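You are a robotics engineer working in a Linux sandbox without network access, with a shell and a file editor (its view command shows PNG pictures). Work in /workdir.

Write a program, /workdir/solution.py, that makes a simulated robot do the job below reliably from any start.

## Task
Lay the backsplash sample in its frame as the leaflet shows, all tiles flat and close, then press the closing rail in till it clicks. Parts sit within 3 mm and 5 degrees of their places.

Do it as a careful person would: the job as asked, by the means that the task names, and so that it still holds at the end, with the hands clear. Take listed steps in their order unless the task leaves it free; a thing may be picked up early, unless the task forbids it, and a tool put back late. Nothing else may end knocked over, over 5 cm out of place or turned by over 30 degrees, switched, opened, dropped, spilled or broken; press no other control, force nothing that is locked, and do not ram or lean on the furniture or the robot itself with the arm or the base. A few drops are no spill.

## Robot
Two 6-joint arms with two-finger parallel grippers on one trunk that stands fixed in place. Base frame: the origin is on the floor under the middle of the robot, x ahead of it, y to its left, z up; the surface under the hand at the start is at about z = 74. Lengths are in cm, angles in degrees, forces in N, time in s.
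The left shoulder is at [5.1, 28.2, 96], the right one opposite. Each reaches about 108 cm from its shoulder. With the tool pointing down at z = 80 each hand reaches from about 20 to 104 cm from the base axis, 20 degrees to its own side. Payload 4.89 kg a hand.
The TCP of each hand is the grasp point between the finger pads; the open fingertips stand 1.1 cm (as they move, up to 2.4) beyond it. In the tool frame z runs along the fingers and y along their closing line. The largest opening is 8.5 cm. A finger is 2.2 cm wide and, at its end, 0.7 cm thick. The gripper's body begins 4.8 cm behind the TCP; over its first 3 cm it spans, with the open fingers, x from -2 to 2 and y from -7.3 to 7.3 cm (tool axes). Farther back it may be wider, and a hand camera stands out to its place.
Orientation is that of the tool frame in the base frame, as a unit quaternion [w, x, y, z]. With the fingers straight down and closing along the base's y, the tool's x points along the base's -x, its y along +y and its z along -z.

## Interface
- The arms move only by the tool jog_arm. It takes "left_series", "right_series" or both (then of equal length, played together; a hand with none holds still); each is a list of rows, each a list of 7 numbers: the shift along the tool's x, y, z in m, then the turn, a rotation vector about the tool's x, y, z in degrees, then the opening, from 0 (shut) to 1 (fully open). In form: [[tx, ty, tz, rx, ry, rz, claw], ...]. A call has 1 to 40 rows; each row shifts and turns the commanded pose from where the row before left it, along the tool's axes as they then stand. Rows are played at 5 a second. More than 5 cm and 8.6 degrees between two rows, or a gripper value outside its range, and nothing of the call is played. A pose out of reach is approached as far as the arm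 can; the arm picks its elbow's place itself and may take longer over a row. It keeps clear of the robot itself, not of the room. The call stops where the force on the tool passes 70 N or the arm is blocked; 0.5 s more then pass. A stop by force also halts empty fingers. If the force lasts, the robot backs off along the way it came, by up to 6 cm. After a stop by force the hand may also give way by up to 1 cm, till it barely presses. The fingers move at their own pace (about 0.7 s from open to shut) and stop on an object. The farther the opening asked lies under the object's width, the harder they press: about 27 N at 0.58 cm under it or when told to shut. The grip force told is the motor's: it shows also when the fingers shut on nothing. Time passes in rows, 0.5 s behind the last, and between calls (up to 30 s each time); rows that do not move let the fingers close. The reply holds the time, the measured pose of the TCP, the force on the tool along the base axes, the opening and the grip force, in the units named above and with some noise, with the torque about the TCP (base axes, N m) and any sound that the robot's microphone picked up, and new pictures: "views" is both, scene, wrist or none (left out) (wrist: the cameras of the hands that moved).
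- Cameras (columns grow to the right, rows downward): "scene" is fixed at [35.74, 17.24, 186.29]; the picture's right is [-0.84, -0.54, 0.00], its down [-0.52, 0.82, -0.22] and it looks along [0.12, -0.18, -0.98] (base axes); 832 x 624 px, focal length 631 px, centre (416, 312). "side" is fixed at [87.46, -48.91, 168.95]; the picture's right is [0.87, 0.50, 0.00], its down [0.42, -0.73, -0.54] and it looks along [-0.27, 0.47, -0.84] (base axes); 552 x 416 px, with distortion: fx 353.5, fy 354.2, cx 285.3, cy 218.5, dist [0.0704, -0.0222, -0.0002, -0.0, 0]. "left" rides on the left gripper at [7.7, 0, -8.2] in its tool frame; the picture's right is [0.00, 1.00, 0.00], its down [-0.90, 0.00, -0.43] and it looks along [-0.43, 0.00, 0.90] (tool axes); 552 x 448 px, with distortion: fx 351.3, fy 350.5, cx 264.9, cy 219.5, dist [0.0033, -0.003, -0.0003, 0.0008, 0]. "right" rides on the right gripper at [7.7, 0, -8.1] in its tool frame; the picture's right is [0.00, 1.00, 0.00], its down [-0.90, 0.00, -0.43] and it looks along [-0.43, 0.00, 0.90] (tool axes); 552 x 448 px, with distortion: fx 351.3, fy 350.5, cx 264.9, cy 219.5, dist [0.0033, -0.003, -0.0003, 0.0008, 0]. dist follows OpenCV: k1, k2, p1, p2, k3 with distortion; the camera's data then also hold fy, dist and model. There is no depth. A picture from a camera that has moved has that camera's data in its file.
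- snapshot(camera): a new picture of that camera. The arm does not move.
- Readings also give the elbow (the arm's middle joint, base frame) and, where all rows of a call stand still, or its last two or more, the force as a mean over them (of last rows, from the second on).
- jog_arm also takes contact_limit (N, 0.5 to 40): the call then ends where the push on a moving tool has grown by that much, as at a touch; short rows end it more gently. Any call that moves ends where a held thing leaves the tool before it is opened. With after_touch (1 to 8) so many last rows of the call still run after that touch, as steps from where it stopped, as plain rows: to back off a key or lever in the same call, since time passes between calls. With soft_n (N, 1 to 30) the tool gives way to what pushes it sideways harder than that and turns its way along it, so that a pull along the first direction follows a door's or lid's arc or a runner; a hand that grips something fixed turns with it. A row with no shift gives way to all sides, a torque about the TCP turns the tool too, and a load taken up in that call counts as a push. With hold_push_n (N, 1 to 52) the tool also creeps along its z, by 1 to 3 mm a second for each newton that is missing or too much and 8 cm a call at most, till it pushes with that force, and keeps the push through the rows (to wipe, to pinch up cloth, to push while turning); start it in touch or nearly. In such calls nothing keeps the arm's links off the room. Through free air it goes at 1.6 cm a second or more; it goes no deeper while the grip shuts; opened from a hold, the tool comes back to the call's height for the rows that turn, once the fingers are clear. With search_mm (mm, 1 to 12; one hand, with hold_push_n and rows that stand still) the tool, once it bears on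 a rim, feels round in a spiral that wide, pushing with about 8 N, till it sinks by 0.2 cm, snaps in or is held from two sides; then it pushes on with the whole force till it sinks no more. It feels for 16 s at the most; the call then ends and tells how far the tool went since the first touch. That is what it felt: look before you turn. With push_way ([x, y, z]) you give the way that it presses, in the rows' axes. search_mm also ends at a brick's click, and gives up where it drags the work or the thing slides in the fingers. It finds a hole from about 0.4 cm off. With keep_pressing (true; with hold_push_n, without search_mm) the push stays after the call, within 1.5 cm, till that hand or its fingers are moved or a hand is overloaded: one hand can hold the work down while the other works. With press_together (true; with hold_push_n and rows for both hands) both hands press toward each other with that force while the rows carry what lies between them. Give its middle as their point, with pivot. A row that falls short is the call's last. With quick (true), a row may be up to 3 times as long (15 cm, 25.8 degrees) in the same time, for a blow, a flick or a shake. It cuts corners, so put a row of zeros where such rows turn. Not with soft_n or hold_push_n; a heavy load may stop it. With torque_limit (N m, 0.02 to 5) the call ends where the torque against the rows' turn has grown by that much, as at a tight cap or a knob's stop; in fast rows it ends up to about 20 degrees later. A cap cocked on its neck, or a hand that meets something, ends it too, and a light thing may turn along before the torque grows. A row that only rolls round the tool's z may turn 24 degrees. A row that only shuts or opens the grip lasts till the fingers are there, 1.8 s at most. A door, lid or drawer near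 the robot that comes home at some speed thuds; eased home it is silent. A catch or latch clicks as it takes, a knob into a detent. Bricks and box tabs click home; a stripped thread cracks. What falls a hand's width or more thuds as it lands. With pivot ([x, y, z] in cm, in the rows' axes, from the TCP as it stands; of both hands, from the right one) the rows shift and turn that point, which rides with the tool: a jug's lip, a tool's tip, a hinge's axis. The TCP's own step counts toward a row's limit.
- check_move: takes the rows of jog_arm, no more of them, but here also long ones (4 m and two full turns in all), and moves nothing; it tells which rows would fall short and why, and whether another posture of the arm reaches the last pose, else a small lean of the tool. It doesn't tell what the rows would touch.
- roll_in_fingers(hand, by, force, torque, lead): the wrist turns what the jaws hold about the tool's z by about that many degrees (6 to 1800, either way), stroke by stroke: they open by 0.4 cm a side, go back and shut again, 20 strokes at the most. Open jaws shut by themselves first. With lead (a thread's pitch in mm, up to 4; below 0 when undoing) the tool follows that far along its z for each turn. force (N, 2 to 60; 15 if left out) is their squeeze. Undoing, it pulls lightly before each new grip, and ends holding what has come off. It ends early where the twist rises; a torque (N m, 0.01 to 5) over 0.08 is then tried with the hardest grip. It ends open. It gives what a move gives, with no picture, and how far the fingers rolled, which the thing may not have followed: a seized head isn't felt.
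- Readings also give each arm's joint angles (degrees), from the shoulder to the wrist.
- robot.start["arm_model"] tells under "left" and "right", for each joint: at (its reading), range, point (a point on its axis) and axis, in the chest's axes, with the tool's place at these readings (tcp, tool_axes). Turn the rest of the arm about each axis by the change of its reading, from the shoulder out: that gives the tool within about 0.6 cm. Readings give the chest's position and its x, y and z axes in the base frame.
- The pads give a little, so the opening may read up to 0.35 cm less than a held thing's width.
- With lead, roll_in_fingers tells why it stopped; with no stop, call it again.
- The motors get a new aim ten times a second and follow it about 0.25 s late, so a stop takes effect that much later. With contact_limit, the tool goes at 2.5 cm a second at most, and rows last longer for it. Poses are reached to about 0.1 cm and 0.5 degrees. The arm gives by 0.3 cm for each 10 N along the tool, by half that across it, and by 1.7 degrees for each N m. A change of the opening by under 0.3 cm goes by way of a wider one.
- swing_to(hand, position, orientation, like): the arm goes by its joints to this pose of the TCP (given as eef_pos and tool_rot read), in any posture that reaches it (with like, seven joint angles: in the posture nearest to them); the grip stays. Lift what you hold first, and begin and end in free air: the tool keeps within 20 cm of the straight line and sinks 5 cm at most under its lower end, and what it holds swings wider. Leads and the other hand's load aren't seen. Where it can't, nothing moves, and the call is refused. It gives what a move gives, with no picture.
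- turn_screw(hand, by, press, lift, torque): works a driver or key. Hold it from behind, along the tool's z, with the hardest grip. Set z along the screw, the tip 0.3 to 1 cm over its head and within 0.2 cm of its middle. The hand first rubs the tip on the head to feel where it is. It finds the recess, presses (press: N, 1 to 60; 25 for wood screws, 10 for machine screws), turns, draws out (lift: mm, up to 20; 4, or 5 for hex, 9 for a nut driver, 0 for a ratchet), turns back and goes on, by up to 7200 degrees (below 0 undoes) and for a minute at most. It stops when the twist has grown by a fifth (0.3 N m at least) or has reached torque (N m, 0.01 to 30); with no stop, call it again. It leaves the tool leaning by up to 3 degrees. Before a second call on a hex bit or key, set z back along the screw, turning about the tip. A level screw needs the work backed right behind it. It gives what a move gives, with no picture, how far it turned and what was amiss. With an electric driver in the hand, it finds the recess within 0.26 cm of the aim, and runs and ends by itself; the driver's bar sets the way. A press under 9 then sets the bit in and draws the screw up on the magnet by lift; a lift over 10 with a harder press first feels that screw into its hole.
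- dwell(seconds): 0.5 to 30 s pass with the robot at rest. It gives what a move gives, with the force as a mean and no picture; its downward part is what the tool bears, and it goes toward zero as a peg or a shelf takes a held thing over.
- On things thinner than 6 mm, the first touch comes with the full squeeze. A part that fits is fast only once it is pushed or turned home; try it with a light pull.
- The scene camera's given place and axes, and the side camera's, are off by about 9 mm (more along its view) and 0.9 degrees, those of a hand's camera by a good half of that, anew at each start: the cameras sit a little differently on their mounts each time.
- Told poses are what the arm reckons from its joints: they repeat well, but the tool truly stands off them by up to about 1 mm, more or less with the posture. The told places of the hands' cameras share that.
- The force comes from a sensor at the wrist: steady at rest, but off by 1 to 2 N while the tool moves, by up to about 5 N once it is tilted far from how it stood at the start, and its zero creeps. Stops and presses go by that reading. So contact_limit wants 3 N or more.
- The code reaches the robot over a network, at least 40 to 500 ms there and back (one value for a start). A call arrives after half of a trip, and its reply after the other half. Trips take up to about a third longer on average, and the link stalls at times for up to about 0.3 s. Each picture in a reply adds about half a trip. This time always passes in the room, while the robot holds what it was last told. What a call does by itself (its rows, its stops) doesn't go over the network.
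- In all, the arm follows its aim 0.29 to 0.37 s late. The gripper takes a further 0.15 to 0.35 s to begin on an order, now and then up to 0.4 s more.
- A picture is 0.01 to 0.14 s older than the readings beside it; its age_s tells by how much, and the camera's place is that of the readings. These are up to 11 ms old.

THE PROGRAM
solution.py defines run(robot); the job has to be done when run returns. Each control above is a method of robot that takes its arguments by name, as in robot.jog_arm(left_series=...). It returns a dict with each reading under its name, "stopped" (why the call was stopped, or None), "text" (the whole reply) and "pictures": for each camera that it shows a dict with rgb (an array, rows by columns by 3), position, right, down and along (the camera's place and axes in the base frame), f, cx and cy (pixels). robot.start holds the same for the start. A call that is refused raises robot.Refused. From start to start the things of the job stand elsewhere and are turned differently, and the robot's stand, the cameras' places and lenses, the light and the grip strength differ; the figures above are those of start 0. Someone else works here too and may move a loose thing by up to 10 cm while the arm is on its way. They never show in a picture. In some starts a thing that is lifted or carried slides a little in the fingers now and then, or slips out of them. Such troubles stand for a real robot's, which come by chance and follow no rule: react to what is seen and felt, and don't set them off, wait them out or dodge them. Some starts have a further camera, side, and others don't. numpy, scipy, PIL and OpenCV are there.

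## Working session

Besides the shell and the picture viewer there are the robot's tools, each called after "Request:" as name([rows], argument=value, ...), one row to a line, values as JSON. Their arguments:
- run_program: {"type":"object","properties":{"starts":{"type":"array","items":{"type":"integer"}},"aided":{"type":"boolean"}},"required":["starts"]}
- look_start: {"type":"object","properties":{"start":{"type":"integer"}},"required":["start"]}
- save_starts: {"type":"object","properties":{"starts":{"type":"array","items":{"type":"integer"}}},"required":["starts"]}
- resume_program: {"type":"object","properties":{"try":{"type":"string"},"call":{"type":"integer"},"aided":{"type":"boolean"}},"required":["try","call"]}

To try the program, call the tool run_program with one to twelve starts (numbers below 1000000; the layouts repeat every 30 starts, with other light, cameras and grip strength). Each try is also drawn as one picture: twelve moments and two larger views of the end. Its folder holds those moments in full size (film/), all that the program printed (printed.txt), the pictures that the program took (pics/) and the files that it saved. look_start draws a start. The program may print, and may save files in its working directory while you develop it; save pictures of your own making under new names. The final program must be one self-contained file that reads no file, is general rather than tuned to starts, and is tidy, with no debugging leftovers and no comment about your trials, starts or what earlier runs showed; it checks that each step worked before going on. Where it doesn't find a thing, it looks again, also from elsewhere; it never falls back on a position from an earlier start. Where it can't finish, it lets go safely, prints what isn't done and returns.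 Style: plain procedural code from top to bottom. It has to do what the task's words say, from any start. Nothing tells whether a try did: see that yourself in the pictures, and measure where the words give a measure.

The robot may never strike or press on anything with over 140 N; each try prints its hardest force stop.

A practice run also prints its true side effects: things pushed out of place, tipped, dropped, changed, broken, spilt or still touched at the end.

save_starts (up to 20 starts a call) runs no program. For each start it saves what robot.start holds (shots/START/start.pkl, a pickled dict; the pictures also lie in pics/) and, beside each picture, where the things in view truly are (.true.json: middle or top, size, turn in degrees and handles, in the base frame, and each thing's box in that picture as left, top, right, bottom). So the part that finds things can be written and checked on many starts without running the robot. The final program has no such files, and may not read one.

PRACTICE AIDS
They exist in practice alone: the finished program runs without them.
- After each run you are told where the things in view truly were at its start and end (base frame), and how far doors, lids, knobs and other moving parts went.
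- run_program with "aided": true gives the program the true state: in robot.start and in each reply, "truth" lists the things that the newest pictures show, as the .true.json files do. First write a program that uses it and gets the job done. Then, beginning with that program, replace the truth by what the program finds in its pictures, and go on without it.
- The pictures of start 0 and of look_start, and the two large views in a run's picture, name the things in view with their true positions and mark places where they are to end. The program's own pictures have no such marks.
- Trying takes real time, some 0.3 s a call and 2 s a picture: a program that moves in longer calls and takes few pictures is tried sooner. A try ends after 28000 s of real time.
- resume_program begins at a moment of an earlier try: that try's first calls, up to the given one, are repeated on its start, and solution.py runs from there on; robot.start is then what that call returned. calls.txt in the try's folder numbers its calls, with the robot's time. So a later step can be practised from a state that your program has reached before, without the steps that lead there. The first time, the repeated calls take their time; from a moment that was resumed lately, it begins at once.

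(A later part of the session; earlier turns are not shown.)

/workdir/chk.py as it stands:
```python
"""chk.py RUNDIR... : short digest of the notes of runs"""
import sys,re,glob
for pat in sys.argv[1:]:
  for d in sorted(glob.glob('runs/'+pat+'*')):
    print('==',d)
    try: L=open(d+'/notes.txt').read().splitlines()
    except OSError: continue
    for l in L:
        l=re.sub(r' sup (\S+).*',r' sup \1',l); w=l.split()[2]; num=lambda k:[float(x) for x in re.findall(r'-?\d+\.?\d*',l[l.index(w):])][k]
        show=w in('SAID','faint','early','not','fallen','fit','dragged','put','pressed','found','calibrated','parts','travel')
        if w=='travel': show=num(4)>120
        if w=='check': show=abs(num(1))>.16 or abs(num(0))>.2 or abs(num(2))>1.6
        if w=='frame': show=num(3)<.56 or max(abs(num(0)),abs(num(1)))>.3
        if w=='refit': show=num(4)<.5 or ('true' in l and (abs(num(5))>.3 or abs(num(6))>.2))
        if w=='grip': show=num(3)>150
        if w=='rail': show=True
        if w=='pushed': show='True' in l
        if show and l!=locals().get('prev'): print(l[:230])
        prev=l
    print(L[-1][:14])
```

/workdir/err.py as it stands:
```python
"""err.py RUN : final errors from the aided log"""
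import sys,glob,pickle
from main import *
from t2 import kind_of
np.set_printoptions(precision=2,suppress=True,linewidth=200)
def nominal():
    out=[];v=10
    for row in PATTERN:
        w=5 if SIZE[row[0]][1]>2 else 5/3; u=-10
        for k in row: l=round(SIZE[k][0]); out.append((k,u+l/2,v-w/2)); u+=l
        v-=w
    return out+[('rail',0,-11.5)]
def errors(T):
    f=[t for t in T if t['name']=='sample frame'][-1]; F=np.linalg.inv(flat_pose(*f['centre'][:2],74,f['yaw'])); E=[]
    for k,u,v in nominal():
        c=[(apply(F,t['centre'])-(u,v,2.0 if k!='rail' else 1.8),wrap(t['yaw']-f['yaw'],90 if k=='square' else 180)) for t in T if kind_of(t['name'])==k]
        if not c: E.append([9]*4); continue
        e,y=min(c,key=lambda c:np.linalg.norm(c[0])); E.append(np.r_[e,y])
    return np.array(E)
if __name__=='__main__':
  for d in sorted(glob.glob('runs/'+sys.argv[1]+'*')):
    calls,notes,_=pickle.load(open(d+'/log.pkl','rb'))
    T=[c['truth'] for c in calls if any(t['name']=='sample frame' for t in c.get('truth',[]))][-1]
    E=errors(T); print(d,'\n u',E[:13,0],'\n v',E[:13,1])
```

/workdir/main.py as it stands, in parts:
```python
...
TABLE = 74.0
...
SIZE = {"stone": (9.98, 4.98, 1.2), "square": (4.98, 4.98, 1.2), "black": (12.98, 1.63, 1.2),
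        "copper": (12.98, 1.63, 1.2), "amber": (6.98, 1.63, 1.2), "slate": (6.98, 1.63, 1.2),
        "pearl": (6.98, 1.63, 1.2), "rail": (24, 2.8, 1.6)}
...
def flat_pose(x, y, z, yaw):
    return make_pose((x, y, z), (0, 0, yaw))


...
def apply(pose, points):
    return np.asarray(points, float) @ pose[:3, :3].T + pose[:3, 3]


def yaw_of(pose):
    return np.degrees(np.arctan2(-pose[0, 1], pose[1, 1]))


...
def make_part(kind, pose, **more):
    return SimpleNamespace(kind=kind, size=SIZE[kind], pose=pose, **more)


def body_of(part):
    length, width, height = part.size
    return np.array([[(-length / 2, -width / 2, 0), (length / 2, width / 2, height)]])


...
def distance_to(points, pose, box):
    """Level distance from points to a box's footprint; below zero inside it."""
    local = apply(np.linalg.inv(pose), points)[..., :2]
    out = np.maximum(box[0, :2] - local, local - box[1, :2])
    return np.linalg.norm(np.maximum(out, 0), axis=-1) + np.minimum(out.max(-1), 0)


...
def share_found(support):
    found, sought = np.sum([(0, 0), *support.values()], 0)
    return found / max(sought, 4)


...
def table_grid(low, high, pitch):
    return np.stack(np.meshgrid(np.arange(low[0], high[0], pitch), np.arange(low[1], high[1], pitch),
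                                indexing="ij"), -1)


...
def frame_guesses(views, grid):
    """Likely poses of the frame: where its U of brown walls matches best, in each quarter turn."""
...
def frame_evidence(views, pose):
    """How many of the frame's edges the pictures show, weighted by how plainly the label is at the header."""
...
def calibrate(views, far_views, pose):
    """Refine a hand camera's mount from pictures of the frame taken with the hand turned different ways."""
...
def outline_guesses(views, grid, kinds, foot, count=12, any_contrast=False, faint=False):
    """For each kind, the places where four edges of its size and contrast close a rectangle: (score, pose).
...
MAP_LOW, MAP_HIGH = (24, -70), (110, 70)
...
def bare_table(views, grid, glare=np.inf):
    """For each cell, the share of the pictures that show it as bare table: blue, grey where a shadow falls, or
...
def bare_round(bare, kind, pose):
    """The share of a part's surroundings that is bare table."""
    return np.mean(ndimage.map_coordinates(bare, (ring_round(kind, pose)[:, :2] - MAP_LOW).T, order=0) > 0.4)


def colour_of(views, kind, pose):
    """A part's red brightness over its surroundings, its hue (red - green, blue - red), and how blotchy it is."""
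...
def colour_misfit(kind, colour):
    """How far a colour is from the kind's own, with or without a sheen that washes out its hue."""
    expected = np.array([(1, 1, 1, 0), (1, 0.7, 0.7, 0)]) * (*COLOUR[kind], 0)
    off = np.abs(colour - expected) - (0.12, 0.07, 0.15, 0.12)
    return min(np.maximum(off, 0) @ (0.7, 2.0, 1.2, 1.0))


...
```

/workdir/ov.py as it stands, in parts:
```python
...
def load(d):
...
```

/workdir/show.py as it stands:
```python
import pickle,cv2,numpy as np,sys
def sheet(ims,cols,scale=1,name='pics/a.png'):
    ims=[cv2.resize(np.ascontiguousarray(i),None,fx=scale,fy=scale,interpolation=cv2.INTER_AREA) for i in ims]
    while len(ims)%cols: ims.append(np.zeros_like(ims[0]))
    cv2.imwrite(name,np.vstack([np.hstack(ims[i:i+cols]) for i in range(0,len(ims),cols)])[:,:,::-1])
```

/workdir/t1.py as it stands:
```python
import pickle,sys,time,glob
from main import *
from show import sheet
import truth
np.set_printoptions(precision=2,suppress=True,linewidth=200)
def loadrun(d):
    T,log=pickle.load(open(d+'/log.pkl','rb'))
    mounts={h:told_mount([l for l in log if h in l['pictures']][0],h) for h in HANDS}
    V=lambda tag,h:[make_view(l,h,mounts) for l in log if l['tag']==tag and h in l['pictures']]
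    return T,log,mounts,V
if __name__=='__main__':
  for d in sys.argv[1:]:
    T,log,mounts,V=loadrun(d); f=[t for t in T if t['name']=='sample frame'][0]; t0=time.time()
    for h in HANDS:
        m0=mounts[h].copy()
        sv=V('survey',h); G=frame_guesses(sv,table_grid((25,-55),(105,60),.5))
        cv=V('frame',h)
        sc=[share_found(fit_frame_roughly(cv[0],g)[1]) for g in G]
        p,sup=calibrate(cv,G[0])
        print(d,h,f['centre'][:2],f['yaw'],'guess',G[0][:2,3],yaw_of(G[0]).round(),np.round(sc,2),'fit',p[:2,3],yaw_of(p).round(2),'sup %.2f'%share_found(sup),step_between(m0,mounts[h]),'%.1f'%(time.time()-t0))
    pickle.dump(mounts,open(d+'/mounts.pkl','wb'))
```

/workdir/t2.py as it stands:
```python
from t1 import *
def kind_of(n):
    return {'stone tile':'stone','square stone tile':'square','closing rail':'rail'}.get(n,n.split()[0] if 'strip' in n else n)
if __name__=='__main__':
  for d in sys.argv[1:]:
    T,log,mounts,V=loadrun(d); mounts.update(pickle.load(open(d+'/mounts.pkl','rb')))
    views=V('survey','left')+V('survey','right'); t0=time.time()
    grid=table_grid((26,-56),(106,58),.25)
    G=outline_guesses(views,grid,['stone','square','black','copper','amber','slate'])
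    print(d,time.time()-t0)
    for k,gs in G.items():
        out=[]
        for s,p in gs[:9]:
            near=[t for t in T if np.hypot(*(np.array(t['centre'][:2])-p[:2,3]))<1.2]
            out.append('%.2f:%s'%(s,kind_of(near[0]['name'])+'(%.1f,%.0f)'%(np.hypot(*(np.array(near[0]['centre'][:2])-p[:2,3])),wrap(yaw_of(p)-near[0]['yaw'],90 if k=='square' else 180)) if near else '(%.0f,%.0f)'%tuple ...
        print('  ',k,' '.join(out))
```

View /workdir/runs/024_start213/film.png

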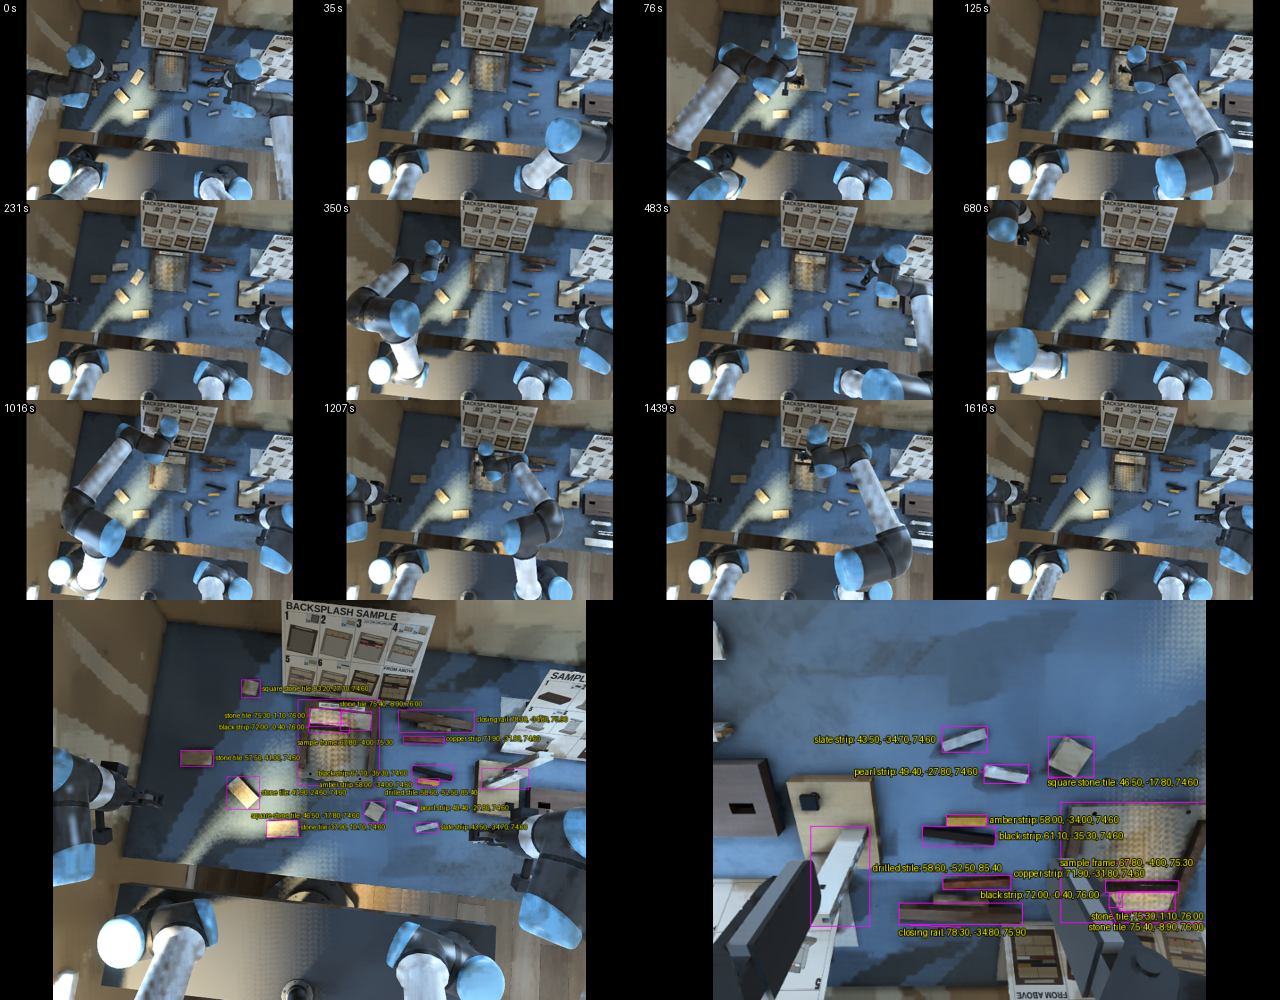

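```bash
cd /workdir && awk '{n=substr($1,2)+0} (n>=160&&n<=201)||(n>=440&&n<=476)' runs/024_start213/notes.txt | sed -E 's/ sup ([0-9.]+).*/ sup \1/' | cut -c1-190; python3 chk.py 024_start24 024_start210 024_start44 024_start232 | grep -v -e ' parts ' -e pressed -e 'rail at' | cut -c1-180; python3 err.py 024
```

```text
#161 t395 refit black [-0.17 -0.01  0.    0.87] 0.75 true[0.07 0.04 0.  ] y0.1 tilt0 sup 0.64
#164 t401 gripped black 0.0 26.0 [ 0.01  0.   -0.02  0.16 -0.01  0.22]
#173 t423 frame [ 0.16 -0.02  0.41] 0.67 sup 0.74
#173 t423 fallen black [ 61.73 -26.17  74.  ]
#173 t423 fit fallen [ 60.8 -35.1  74. ]1.2 0.67 [ 60.8 -35.1  74. ]1.2 0.67 [ 60.8 -35.1  74. ]1.2 0.67
#173 t423 checkpoint 2
#173 t423 grip black [ 60.8  -35.12  74.  ] -13.59 right [0. 0.] 3.2 0.0
#175 t431 refit black [-0.19  0.1   0.   -0.27] 1.0 true[ 0.11 -0.11  0.  ] y0.4 tilt0 sup 0.70
#178 t437 gripped black 0.0 26.3 [-0.02 -0.02 -0.07 -0.24  0.1  -0.3 ]
#187 t459 frame [-0.01 -0.03 -0.31] 0.67 sup 0.80
#187 t459 fallen black [ 60.68 -35.3   74.  ]
#187 t459 fit fallen [ 60.7 -35.3  74. ]1.2 0.77 [ 60.7 -35.3  74. ]1.2 0.77 [ 60.7 -35.3  74. ]1.2 0.77
#187 t459 checkpoint 2
#187 t459 grip black [ 60.71 -35.29  74.  ] -13.64 right [0. 0.] 3.2 0.0
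#189 t466 refit black [-0.   -0.2   0.    0.22] 0.9 true[0.09 0.22 0.  ] y0.1 tilt0 sup 0.44
#192 t472 gripped black 0.0 26.2 [-0.03 -0.02 -0.08 -0.    0.   -0.19]
#201 t494 frame [-0.04  0.01 -0.04] 0.69 sup 0.83
#201 t494 fallen black [ 60.91 -35.32  74.  ]
#201 t494 fit fallen [ 60.9 -35.3  74. ]1.2 0.81 [ 60.9 -35.3  74. ]1.2 0.81 [ 60.9 -35.3  74. ]1.2 0.80
#440 t1221 gripped amber 1.65 35.9 [-0.08 -0.01  0.    0.09 -0.08 -0.02]
#443 t1229 held amber true[0.13 0.05 0.06] y0.4 tilt0
#443 t1229 frame [0.03 0.07 0.1 ] 0.41 sup 0.54
#443 t1229 frame [0.15 0.07 0.23] 0.47 sup 0.58
#447 t1243 put down amber [ 58. -34.  74.] 0.0 (6.98, 1.63, 1.2) False
#452 t1252 frame [-0.01  0.08 -0.01] 0.91 sup 0.93
#452 t1252 checkpoint 3
#452 t1252 grip amber [ 58. -34.  74.] -15.22 right [0. 0.] 3.63 0.0
#454 t1256 refit amber [ 0.03  0.04  0.   -0.06] 1.0 true[-0.03 -0.04  0.  ] y0.1 tilt0 sup 0.54
#464 t1274 frame [ 0.04 -0.03  0.02] 0.74 sup 0.87
#464 t1274 fallen amber [ 58.04 -34.03  74.  ]
#464 t1274 fit fallen [ 58.  -34.1  74. ]1.63 0.92 [ 58.  -34.1  74. ]1.63 0.92 [ 58.  -34.1  74. ]1.63 0.92
#464 t1274 checkpoint 3
#464 t1274 grip amber [ 57.98 -34.13  74.  ] -15.26 right [0. 0.] 3.63 0.0
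#466 t1285 refit amber [-0.11  0.05  0.   -0.23] 1.0 true[-0.02 -0.03  0.  ] y0.1 tilt0 sup 0.54
#476 t1303 frame [-0.   -0.04  0.05] 0.74 sup 0.84
#476 t1303 fallen amber [ 58.03 -34.02  74.  ]
#476 t1303 fit fallen [ 58.  -34.1  74. ]1.63 0.87 [ 58.  -34.1  74. ]1.63 0.87 [ 58.  -34.1  74. ]1.63 0.87
== runs/024_start24
#32 t52 found [44.  -0.5] -20.0
#40 t76 calibrated right [-0.57  0.74 -1.62] [ 0.52 -0.31 -0.13  0.25  0.08 -0.13] 0.86
#49 t99 calibrated left [0.11 0.05 0.17] [ 0.49  0.52  0.27 -0.38  0.12 -0.16] 0.9
#84 t225 faint stone (60.8,33.2)0.56 (39.7,26.7)0.54 (61.6,29.8)0.51 (64.1,33.9)0.44
#84 t225 faint square (40.8,24.5)0.50 (46.6,21.9)0.23 (30.6,24.1)0.06
#91 t272 SAID stopped in row 6 (left hand): the held thing left the tool; the commanded pose is now the measured one
#98 t291 fallen stone [51.98 29.48 79.  ]
#98 t291 fit fallen [52.1 29.8 74.6]4.98 0.78 [52.1 29.8 74.6]4.98 0.78 [52.1 29.8 74.6]4.98 0.78
#108 t319 put down stone [80. 30. 74.] 0.73 (9.98, 4.98, 1.2) False
#186 t489 frame [-0.01  0.01  0.02] 0.53 sup 0.61
#287 t718 refit square [ 0.04  0.01  0.   -0.31] 0.83 true[23.02 -3.22  0.  ] y31.7 tilt0 sup 0.53
#297 t742 fallen square [40.84 24.5  74.  ]
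#297 t742 fit fallen [39.1 13.6 76.7]4.98 0.25 [39.1 13.6 76.7]4.98 0.23 [40.5 18.4 74. ]4.98 0.19
#332 t825 faint stone (39.7,26.7)0.55 (60.8,33.2)0.52 (61.5,29.8)0.51 (64.1,33.9)0.49
#332 t825 faint square (46.6,21.9)0.14 (30.6,24.1)0.14
#339 t872 fallen square [43.8   0.41 74.  ]
#339 t872 fit fallen [44.2  8.3 76.6]4.98 0.42 [53.1  4.8 76.6]4.98 0.27 [44.2  2.8 76.6]4.98 0.26
#368 t941 SAID stopped in row 6 (left hand): the held thing left the tool; the commanded pose is now the measured one
#375 t958 fallen stone [39.63 26.66 78.82]
#375 t958 fit fallen [39.6 26.7 74. ]4.98 0.41 [39.6 26.7 74. ]4.98 0.41 [39.6 26.7 74. ]4.98 0.41
#410 t1047 faint stone (60.7,33.2)0.53 (61.5,29.7)0.52 (64.1,33.9)0.49 (39.6,26.7)0.42
#410 t1047 faint square (46.8,21.9)0.17 (30.6,24.2)0.11
#413 t1085 refit stone [-0.02  0.04  0.    0.63] 0.59 true[-0.19  9.97  0.  ] y7.6 tilt0 sup 0.44
#420 t1101 fallen stone [60.73 33.17 74.  ]
#420 t1101 fit fallen [64.2 34.1 74. ]4.98 0.31 [64.2 34.1 74. ]4.98 0.31 [64.2 34.1 74. ]4.98 0.31
#455 t1189 faint stone (39.6,26.7)0.54
#500 t1327 grip stone [65.75 41.75 74.  ] 205.82 left [  2.37 -12.  ] 6.98 132.65
#529 t1399 frame [-0.06 -0.01 -0.01] 0.33 sup 0.49
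#531 t1403 early [-0.52  0.01  1.37 -0.21  4.41 -0.06] true[ 0.05  0.01 -0.34] y-0.4 tilt4
#533 t1410 SAID stopped in row 12 (left hand): the held thing left the tool; the commanded pose is now the measured one
#540 t1425 frame [ 0.08 -0.01  0.07] 0.55 sup 0.76
#540 t1425 fallen stone [55.93  2.61 79.81]
#540 t1425 fit fallen [54.7  1.6 76.7]4.98 0.95 [54.7  1.6 76.7]4.98 0.95 [42.9  3.5 76.6]4.98 0.41
#551 t1457 put down stone [68. -2. 74.] 0.02 (9.98, 4.98, 1.2) False
#576 t1511 grip rail [ 78.75 -28.5   75.6 ] 194.06 right [0. 0.] 4.8 198.13
#594 t1562 SAID heard: snap
#596 t1565 pre
== runs/024_start210
#32 t45 found [67.  -0.5] 88.0
#40 t68 calibrated right [ 0.23 -0.3   1.03] [-0.34  0.14 -0.97 -0.21  0.26  0.33] 0.85
#49 t90 calibrated left [0.14 0.01 0.13] [ 0.19  0.33  0.26  0.31 -0.23  0.26] 0.87
#84 t206 faint stone (43.2,23.8)0.52
#222 t541 SAID stopped in row 1 (right hand): the held thing left the tool; the commanded pose is now the measured one
#228 t558 fallen copper [ 52.77 -22.    78.96]
#228 t558 fit fallen [ 53.7 -21.9  74. ]1.63 0.93 [ 53.7 -21.9  74. ]1.63 0.93 [ 53.7 -21.9  74. ]1.63 0.93
#278 t676 SAID heard: thud stopped in row 23 (right hand): the held thing left the tool; the commanded pose is now the measured one
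#285 t693 fallen square [ 68.18 -16.06  87.61]
#285 t693 fit fallen [ 66.2 -21.5  74. ]4.98 0.88 [ 66.2 -21.5  74. ]4.98 0.88 [ 66.2 -21.5  74. ]4.98 0.88
#396 t924 grip rail [ 74.  -26.5  75.6] 413.44 right [-1.02 24.  ] 4.8 122.14
#405 t945 travel right [78.85 -1.43 83.05] 27 151.52
#415 t977 SAID heard: snap
#417 t980 pres
== runs/024_start44
#32 t43 found [66. -2.] -88.0
#40 t65 calibrated right [ 0.18  0.77 -0.37] [ 0.11  0.01  1.02 -0.25  0.24 -0.6 ] 0.88
#49 t86 calibrated left [ 0.01 -0.    0.03] [ 0.11  0.77 -1.4  -0.01 -0.12  0.14] 0.89
#84 t197 faint stone (47.5,23.8)0.74
#202 t453 frame [-0.    0.01  0.37] 0.55 sup 0.65
#244 t532 frame [0.04 0.01 0.32] 0.38 sup 0.45
#324 t689 grip stone [47.48 23.77 74.  ] 185.19 left [  2.81 -24.  ] 6.98 84.41
#387 t828 SAID heard: snap
#389 t830 pres
== runs/024_start232
#32 t42 found [63.5 -4.5] -92.0
#40 t64 calibrated right [0.25 1.13 1.92] [-0.32  0.26 -0.55 -0.6  -0.12  0.15] 0.9
#49 t85 calibrated left [ 0.02 -0.01  0.03] [-0.04  0.29 -0.68 -0.25  0.44  0.17] 0.84
#84 t195 faint stone (47.7,25.9)0.74
#196 t447 refit black [-0.92 -0.11  0.    0.54] 0.72 true[ 1.11 -0.26  0.  ] y-0.5 tilt0 sup 0.56
#205 t470 not level [-0.94 -0.05  0.47  0.08 -0.14 -0.05] [-0.9, 0.7, -0.9]
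#210 t483 put down black [ 42. -36.  74.] -0.01 (12.98, 1.63, 1.2) False
#217 t496 refit black [ 0.8   0.01  0.   -0.29] 0.75 true[ 0.33 -0.    0.  ] y0.3 tilt0 sup 0.91
#301 t659 grip stone [47.69 25.85 74.  ] 150.92 left [  2.37 -12.  ] 6.98 88.85
#390 t836 grip rail [ 77.75 -31.75  75.6 ] 191.77 right [ -4.33 -12.  ] 4.8 76.53
#408 t876 SAID heard: snap
#410 t879 pres
runs/024_start210 
 u [-0.03 -0.13 -0.07  0.03 -0.05  0.05 -0.02 -0.02 -0.06 -0.06 -0.16 -0.07 -0.07] 
 v [0.11 0.09 0.07 0.15 0.09 0.16 0.11 0.18 0.17 0.1  0.23 0.11 0.08]
runs/024_start213 
 u [ 0.03  0.03 -0.03 23.32 36.77 -7.03 31.37 16.98 20.93  5.03  5.93  0.03  0.03] 
 v [  0.09   0.01   0.1  -14.49 -27.33   1.76   2.78 -19.65 -19.04  10.01 -19.04  15.09  15.01]
runs/024_start231 
 u [-18.  -28.   -0.1  16.4  47.6  15.5  32.8  30.1 -13.3 -23.  -28.3 -18.  -24. ] 
 v [-12.6  -12.6  -28.17 -10.37 -34.5  -21.4  -21.23   0.57  11.4   -2.6   11.4    2.4  -12.  ]
runs/024_start232 
 u [-0.1 -0.1 -0.1  0.  -0.1  0.   0.   0.  -0.1 -0.1 -0.1 -0.1 -0.1] 
 v [0.1  0.1  0.13 0.13 0.1  0.1  0.07 0.17 0.1  0.1  0.2  0.1  0.1 ]
runs/024_start24 
 u [-0.06  0.04 -0.08  0.02  0.02  0.03 -0.09  0.01 -0.05 -0.15 -0.14 -0.08 -0.14] 
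 v [0.09 0.01 0.14 0.05 0.15 0.03 0.15 0.06 0.14 0.09 0.08 0.09 0.15]
runs/024_start44 
 u [-0.04 -0.03 -0.05  0.05 -0.01  0.09 -0.07  0.04 -0.09 -0.08 -0.08 -0.06 -0.05] 
 v [0.08 0.03 0.16 0.11 0.13 0.08 0.19 0.14 0.16 0.2  0.04 0.17 0.12]
```

```bash
cd /workdir && grep ' parts ' runs/024_start24/notes.txt | cut -c1-330 | head -5; cat > t43.py <<'E'
from ov import *
import main,time
main.note=lambda *a,**k:None
for d in sys.argv[1:]:
    calls,notes,T,view=load(d)
    F=[t for t in T if 'frame' in t['name']][0]; print(d,F['centre'],F['yaw'])
    idx=[i for i,c in enumerate(calls) if i and c['pictures']]
    for n in [n for n in notes if ' found ' in n['text']]:
        m=dict(n['mounts']); V=[view(i,m) for i in n['views']]
        G=frame_guesses(V, table_grid(MAP_LOW, MAP_HIGH, 0.5))
        close=[i for i in idx if i>max(n['views'])][:4]
        for g in G:
            mm=dict(m); C=[view(i,mm) for i in close]; far=[view(i,mm) for i in n['views']]
            for v in C+far: v['mounts']=mm
            t0=time.time(); p,s=calibrate(C,[v for v in far if v['hand']==C[0]['hand']],g)
            print('  ',g[:2,3],round(yaw_of(g)),'ev %.0f'%frame_evidence(V,g),'cal %.2f'%share_found(s),p[:2,3],round(yaw_of(p),1),'%.1fs'%(time.time()-t0))
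        print()
E
python3 t43.py 024_start231 024_start213 024_start24
```

```text
#49 t99 parts 13 ['stone'] rail(79,-28)0.79 amber(74,-6)0.85 black(49,-27)0.86 stone(68,15)0.88 stone(64,4)0.88 black(42,-20)0.90 stone(66,42)0.91 copper(42,-33)0.95 square(63,32)0.95 stone(52,30)0.99 square(56,-38)1.03 pearl(63,-16)1.07 slate(64,-36)1.09
#62 t154 parts 12 ['stone', 'square'] rail(79,-28)0.78 amber(74,-6)0.79 stone(68,15)0.85 stone(66,42)0.89 copper(42,-33)0.92 black(42,-20)0.96 stone(52,30)0.97 stone(64,4)0.97 black(49,-27)0.97 square(56,-38)0.99 slate(64,-36)1.02 pearl(63,-16)1.03
#84 t225 parts 12 ['stone', 'square'] rail(79,-28)0.76 amber(74,-6)0.78 stone(68,15)0.87 stone(66,42)0.88 black(49,-27)0.91 copper(42,-33)0.96 stone(64,4)0.97 square(56,-38)0.98 black(42,-20)0.98 stone(52,30)0.99 slate(64,-36)1.00 pearl(64,-16)1.03
#310 t771 parts 4 ['stone', 'square'] rail(79,-28)0.76 stone(84,34)0.90 stone(66,42)0.92 square(56,-38)1.01
#332 t825 parts 4 ['stone', 'square'] rail(79,-28)0.76 stone(66,42)0.88 square(56,-38)0.98 stone(84,34)0.99
024_start231 [76.0, -2.0, 75.3] -90.0
   [76.  -2.5] -92 ev 1438 cal 0.92 [75.97 -2.14] -90.3 3.3s
   [79.  -2.5] 88 ev 1443 cal 0.39 [77.   -1.99] 85.7 3.2s
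   [76.  -3.5] 0 ev 577 cal 0.34 [76.31 -3.24] -1.6 3.1s
   [76.  -1.5] 180 ev 630 cal 0.35 [76.36 -1.03] -180.0 2.5s

   [76.  -2.5] -92 ev 2535 cal 0.93 [75.95 -2.12] -90.3 5.1s
   [79.  -2.5] 88 ev 2536 cal 0.40 [76.76 -2.03] 87.2 5.4s
   [76.5 -3.5] 0 ev 1024 cal 0.34 [76.38 -3.47] 3.0 4.9s
   [76.5 -1.5] 180 ev 1061 cal 0.32 [76.45 -1.25] 179.8 4.2s

024_start213 [67.8, -4.0, 75.3] -89.0
   [ 89.5 -36.5] 88 ev 292 cal 0.38 [ 88.36 -36.69] 86.2 1.4s
   [ 67.  -27.5] -88 ev 349 cal 0.47 [ 68.04 -26.13] -89.5 1.9s
   [ 67.5 -27.5] 0 ev 263 cal 0.31 [ 66.82 -27.9 ] 1.7 1.9s
   [67. -5.] -176 ev 708 cal 0.45 [67.24 -3.64] -176.6 3.5s

   [ 89.5 -36.5] 88 ev 486 cal 0.31 [ 89.3  -39.01] 88.2 3.0s
   [67.5 -5. ] -88 ev 3045 cal 0.84 [67.84 -4.12] -89.3 5.3s
   [67.  -4.5] -176 ev 1170 cal 0.43 [67.75 -3.24] 179.3 4.0s
   [ 67.5 -27.5] 0 ev 453 cal 0.30 [ 67.08 -27.68] 2.6 3.2s

024_start24 [43.8, 0.4, 75.3] -22.0
   [44.  -0.5] -20 ev 1431 cal 0.86 [43.72  0.39] -21.6 3.3s
   [44.  -0.5] 160 ev 932 cal 0.50 [43.86  0.66] 157.2 3.2s
   [ 90.5 -29.5] 88 ev 203 cal 0.44 [ 90.47 -30.18] 86.0 1.4s
   [ 67.5 -28.5] -92 ev 215 cal 0.22 [ 67.74 -29.74] -92.1 1.7s
```

```bash
cd /workdir && cat > t39.py <<'E'
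from ov import *
import main
from t2 import kind_of
d='runs/024_start24'; calls,notes,T,view=load(d); pts,room=pickle.load(open(d+'/points.pkl','rb'))
job=SimpleNamespace(room=room,laid=[],loose=[],missed=[])
for n in [n for n in notes if 'rated' in n][:3]:
    V=[view(i,n['mounts']) for i in n['views']]
    print([(p.kind,round(p.score,2),p.pose[:2,3]) for p in n['rated'] if np.linalg.norm(p.pose[:2,3]-(63,32))<6])
    grid=table_grid((50,20),(76,46),0.25)
    G=outline_guesses(V,grid,['square'],TABLE)['square']
    bare = bare_table(V, table_grid(MAP_LOW, MAP_HIGH, 1.0))
    for s,p in G[:2]:
        c=colour_of(V,'square',p)
        print(len(V),round(s,2),p[:2,3],c,colour_misfit('square',c),bare_round(bare,'square',p),ndimage.map_coordinates(job.room, (apply(p, [(0, 0, 8)]) - (*MAP_LOW, TABLE)).T, order=1))
H=[n for n in notes if 'heights' in n][0]['heights']
ims=[cv2.resize(cv2.applyColorMap(np.clip(H*8,0,255).astype(np.uint8),cv2.COLORMAP_VIRIDIS)[::-1,::-1,::-1],(552,448),interpolation=cv2.INTER_NEAREST)]+[v['rgb'] for v in V[:3]]
sheet(ims,4,0.9)
E
python3 t39.py
```

```text
[('square', np.float64(0.95), array([63.  , 31.75]))]
14 0.86 [62.75 31.75] [ 0.62  0.04 -0.16  0.05] 0.0 1.0 [-0.1]
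14 0.44 [68.   40.75] [ 0.71  0.15 -0.4   0.04] 0.12862066268920896 0.6818181818181818 [2.06]
[]
6 0.85 [63. 32.] [ 0.63  0.03 -0.16  0.04] 0.0 1.0 [-1.]
6 0.43 [63.5  42.75] [ 0.65  0.16 -0.4   0.09] 0.13713735580444333 0.9090909090909091 [1.89]
[]
16 0.86 [63. 32.] [ 0.63  0.04 -0.17  0.03] 0.0 1.0 [-1.]
16 0.43 [68. 41.] [ 0.7   0.16 -0.41  0.03] 0.14652675628662107 0.6818181818181818 [2.]
```

View /workdir/pics/a.png

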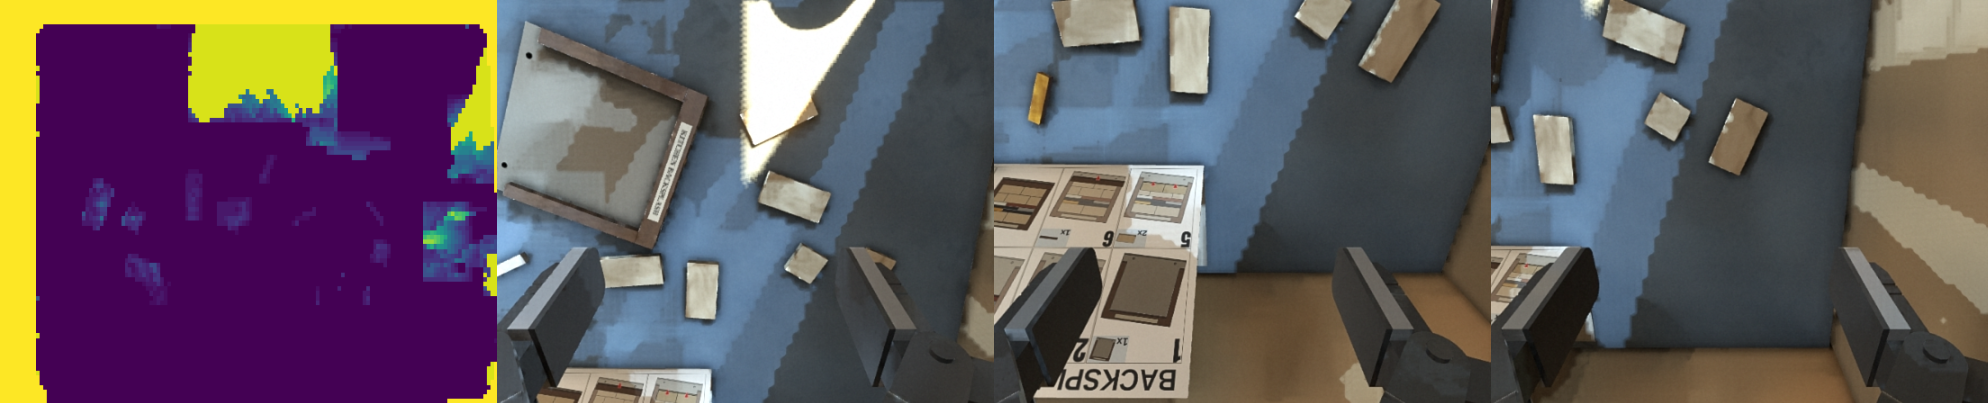

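```bash
cd /workdir && cat > t44.py <<'E'
from ov import *
from t2 import kind_of
grid=table_grid(MAP_LOW,MAP_HIGH,1.0); cells=np.dstack([grid,np.full(grid.shape[:2],TABLE)])
for d in sorted(glob.glob('runs/0[12]*')):
    try: calls,notes,T=pickle.load(open(d+'/log.pkl','rb')); H=[n for n in notes if 'heights' in n][0]['heights']
    except Exception: continue
    out=[]
    for t in T:
        k=kind_of(t['name'])
        if k in SIZE:
            p=make_part(k,flat_pose(*t['centre'][:2],74,t['yaw'])); D=distance_to(cells,p.pose,body_of(p)[0])
            h=H[D<0].max(); h2=H[D<2].max()
            if h2>7: out.append('%s(%.0f,%.0f) %d/%d'%(k[:3],*t['centre'][:2],h,h2))
    print(d[5:],*out)
E
python3 t44.py
```

```text
015_start17 sto(82,44) 9/9 sto(91,32) 6/9 rai(88,-28) 30/30
015_start27 sto(60,39) 8/8 rai(73,-33) 8/8
020_start1
020_start20 sto(47,38) 8/8 rai(74,-32) 8/10
020_start24 sto(52,29) 8/8 squ(63,32) 8/8 sto(66,42) 10/10 rai(79,-29) 11/11
020_start28 sto(97,33) 8/8 sto(50,33) 10/10 sto(86,40) 4/9
020_start4 sto(100,46) 5/10
020_start6 sto(68,39) 8/8
023_start210 sto(43,24) 6/9 rai(74,-26) 7/8
023_start213 sto(48,25) 6/10 rai(78,-35) 8/8
023_start231 sto(87,43) 8/8
023_start232 sto(63,22) 8/8 sto(48,26) 11/16 sto(82,33) 8/10 sto(65,41) 10/10
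023_start24 sto(52,29) 9/9 cop(42,-33) 8/8 squ(63,32) 10/11 sto(66,42) 14/14 rai(79,-29) 11/11
023_start44 sto(78,35) 11/11 sto(48,24) 20/20
024_start210 sto(43,24) 4/9 sto(74,19) 8/8 sto(84,33) 5/10 rai(74,-26) 7/8
024_start213 sto(48,25) 10/10 sto(58,41) 9/9 rai(78,-35) 7/8
024_start232 sto(48,26) 9/16 sto(82,33) 8/8
024_start24 squ(63,32) 9/9 sto(66,42) 11/11 rai(79,-29) 14/14
024_start44 sto(78,35) 11/11 sto(48,24) 20/20
```

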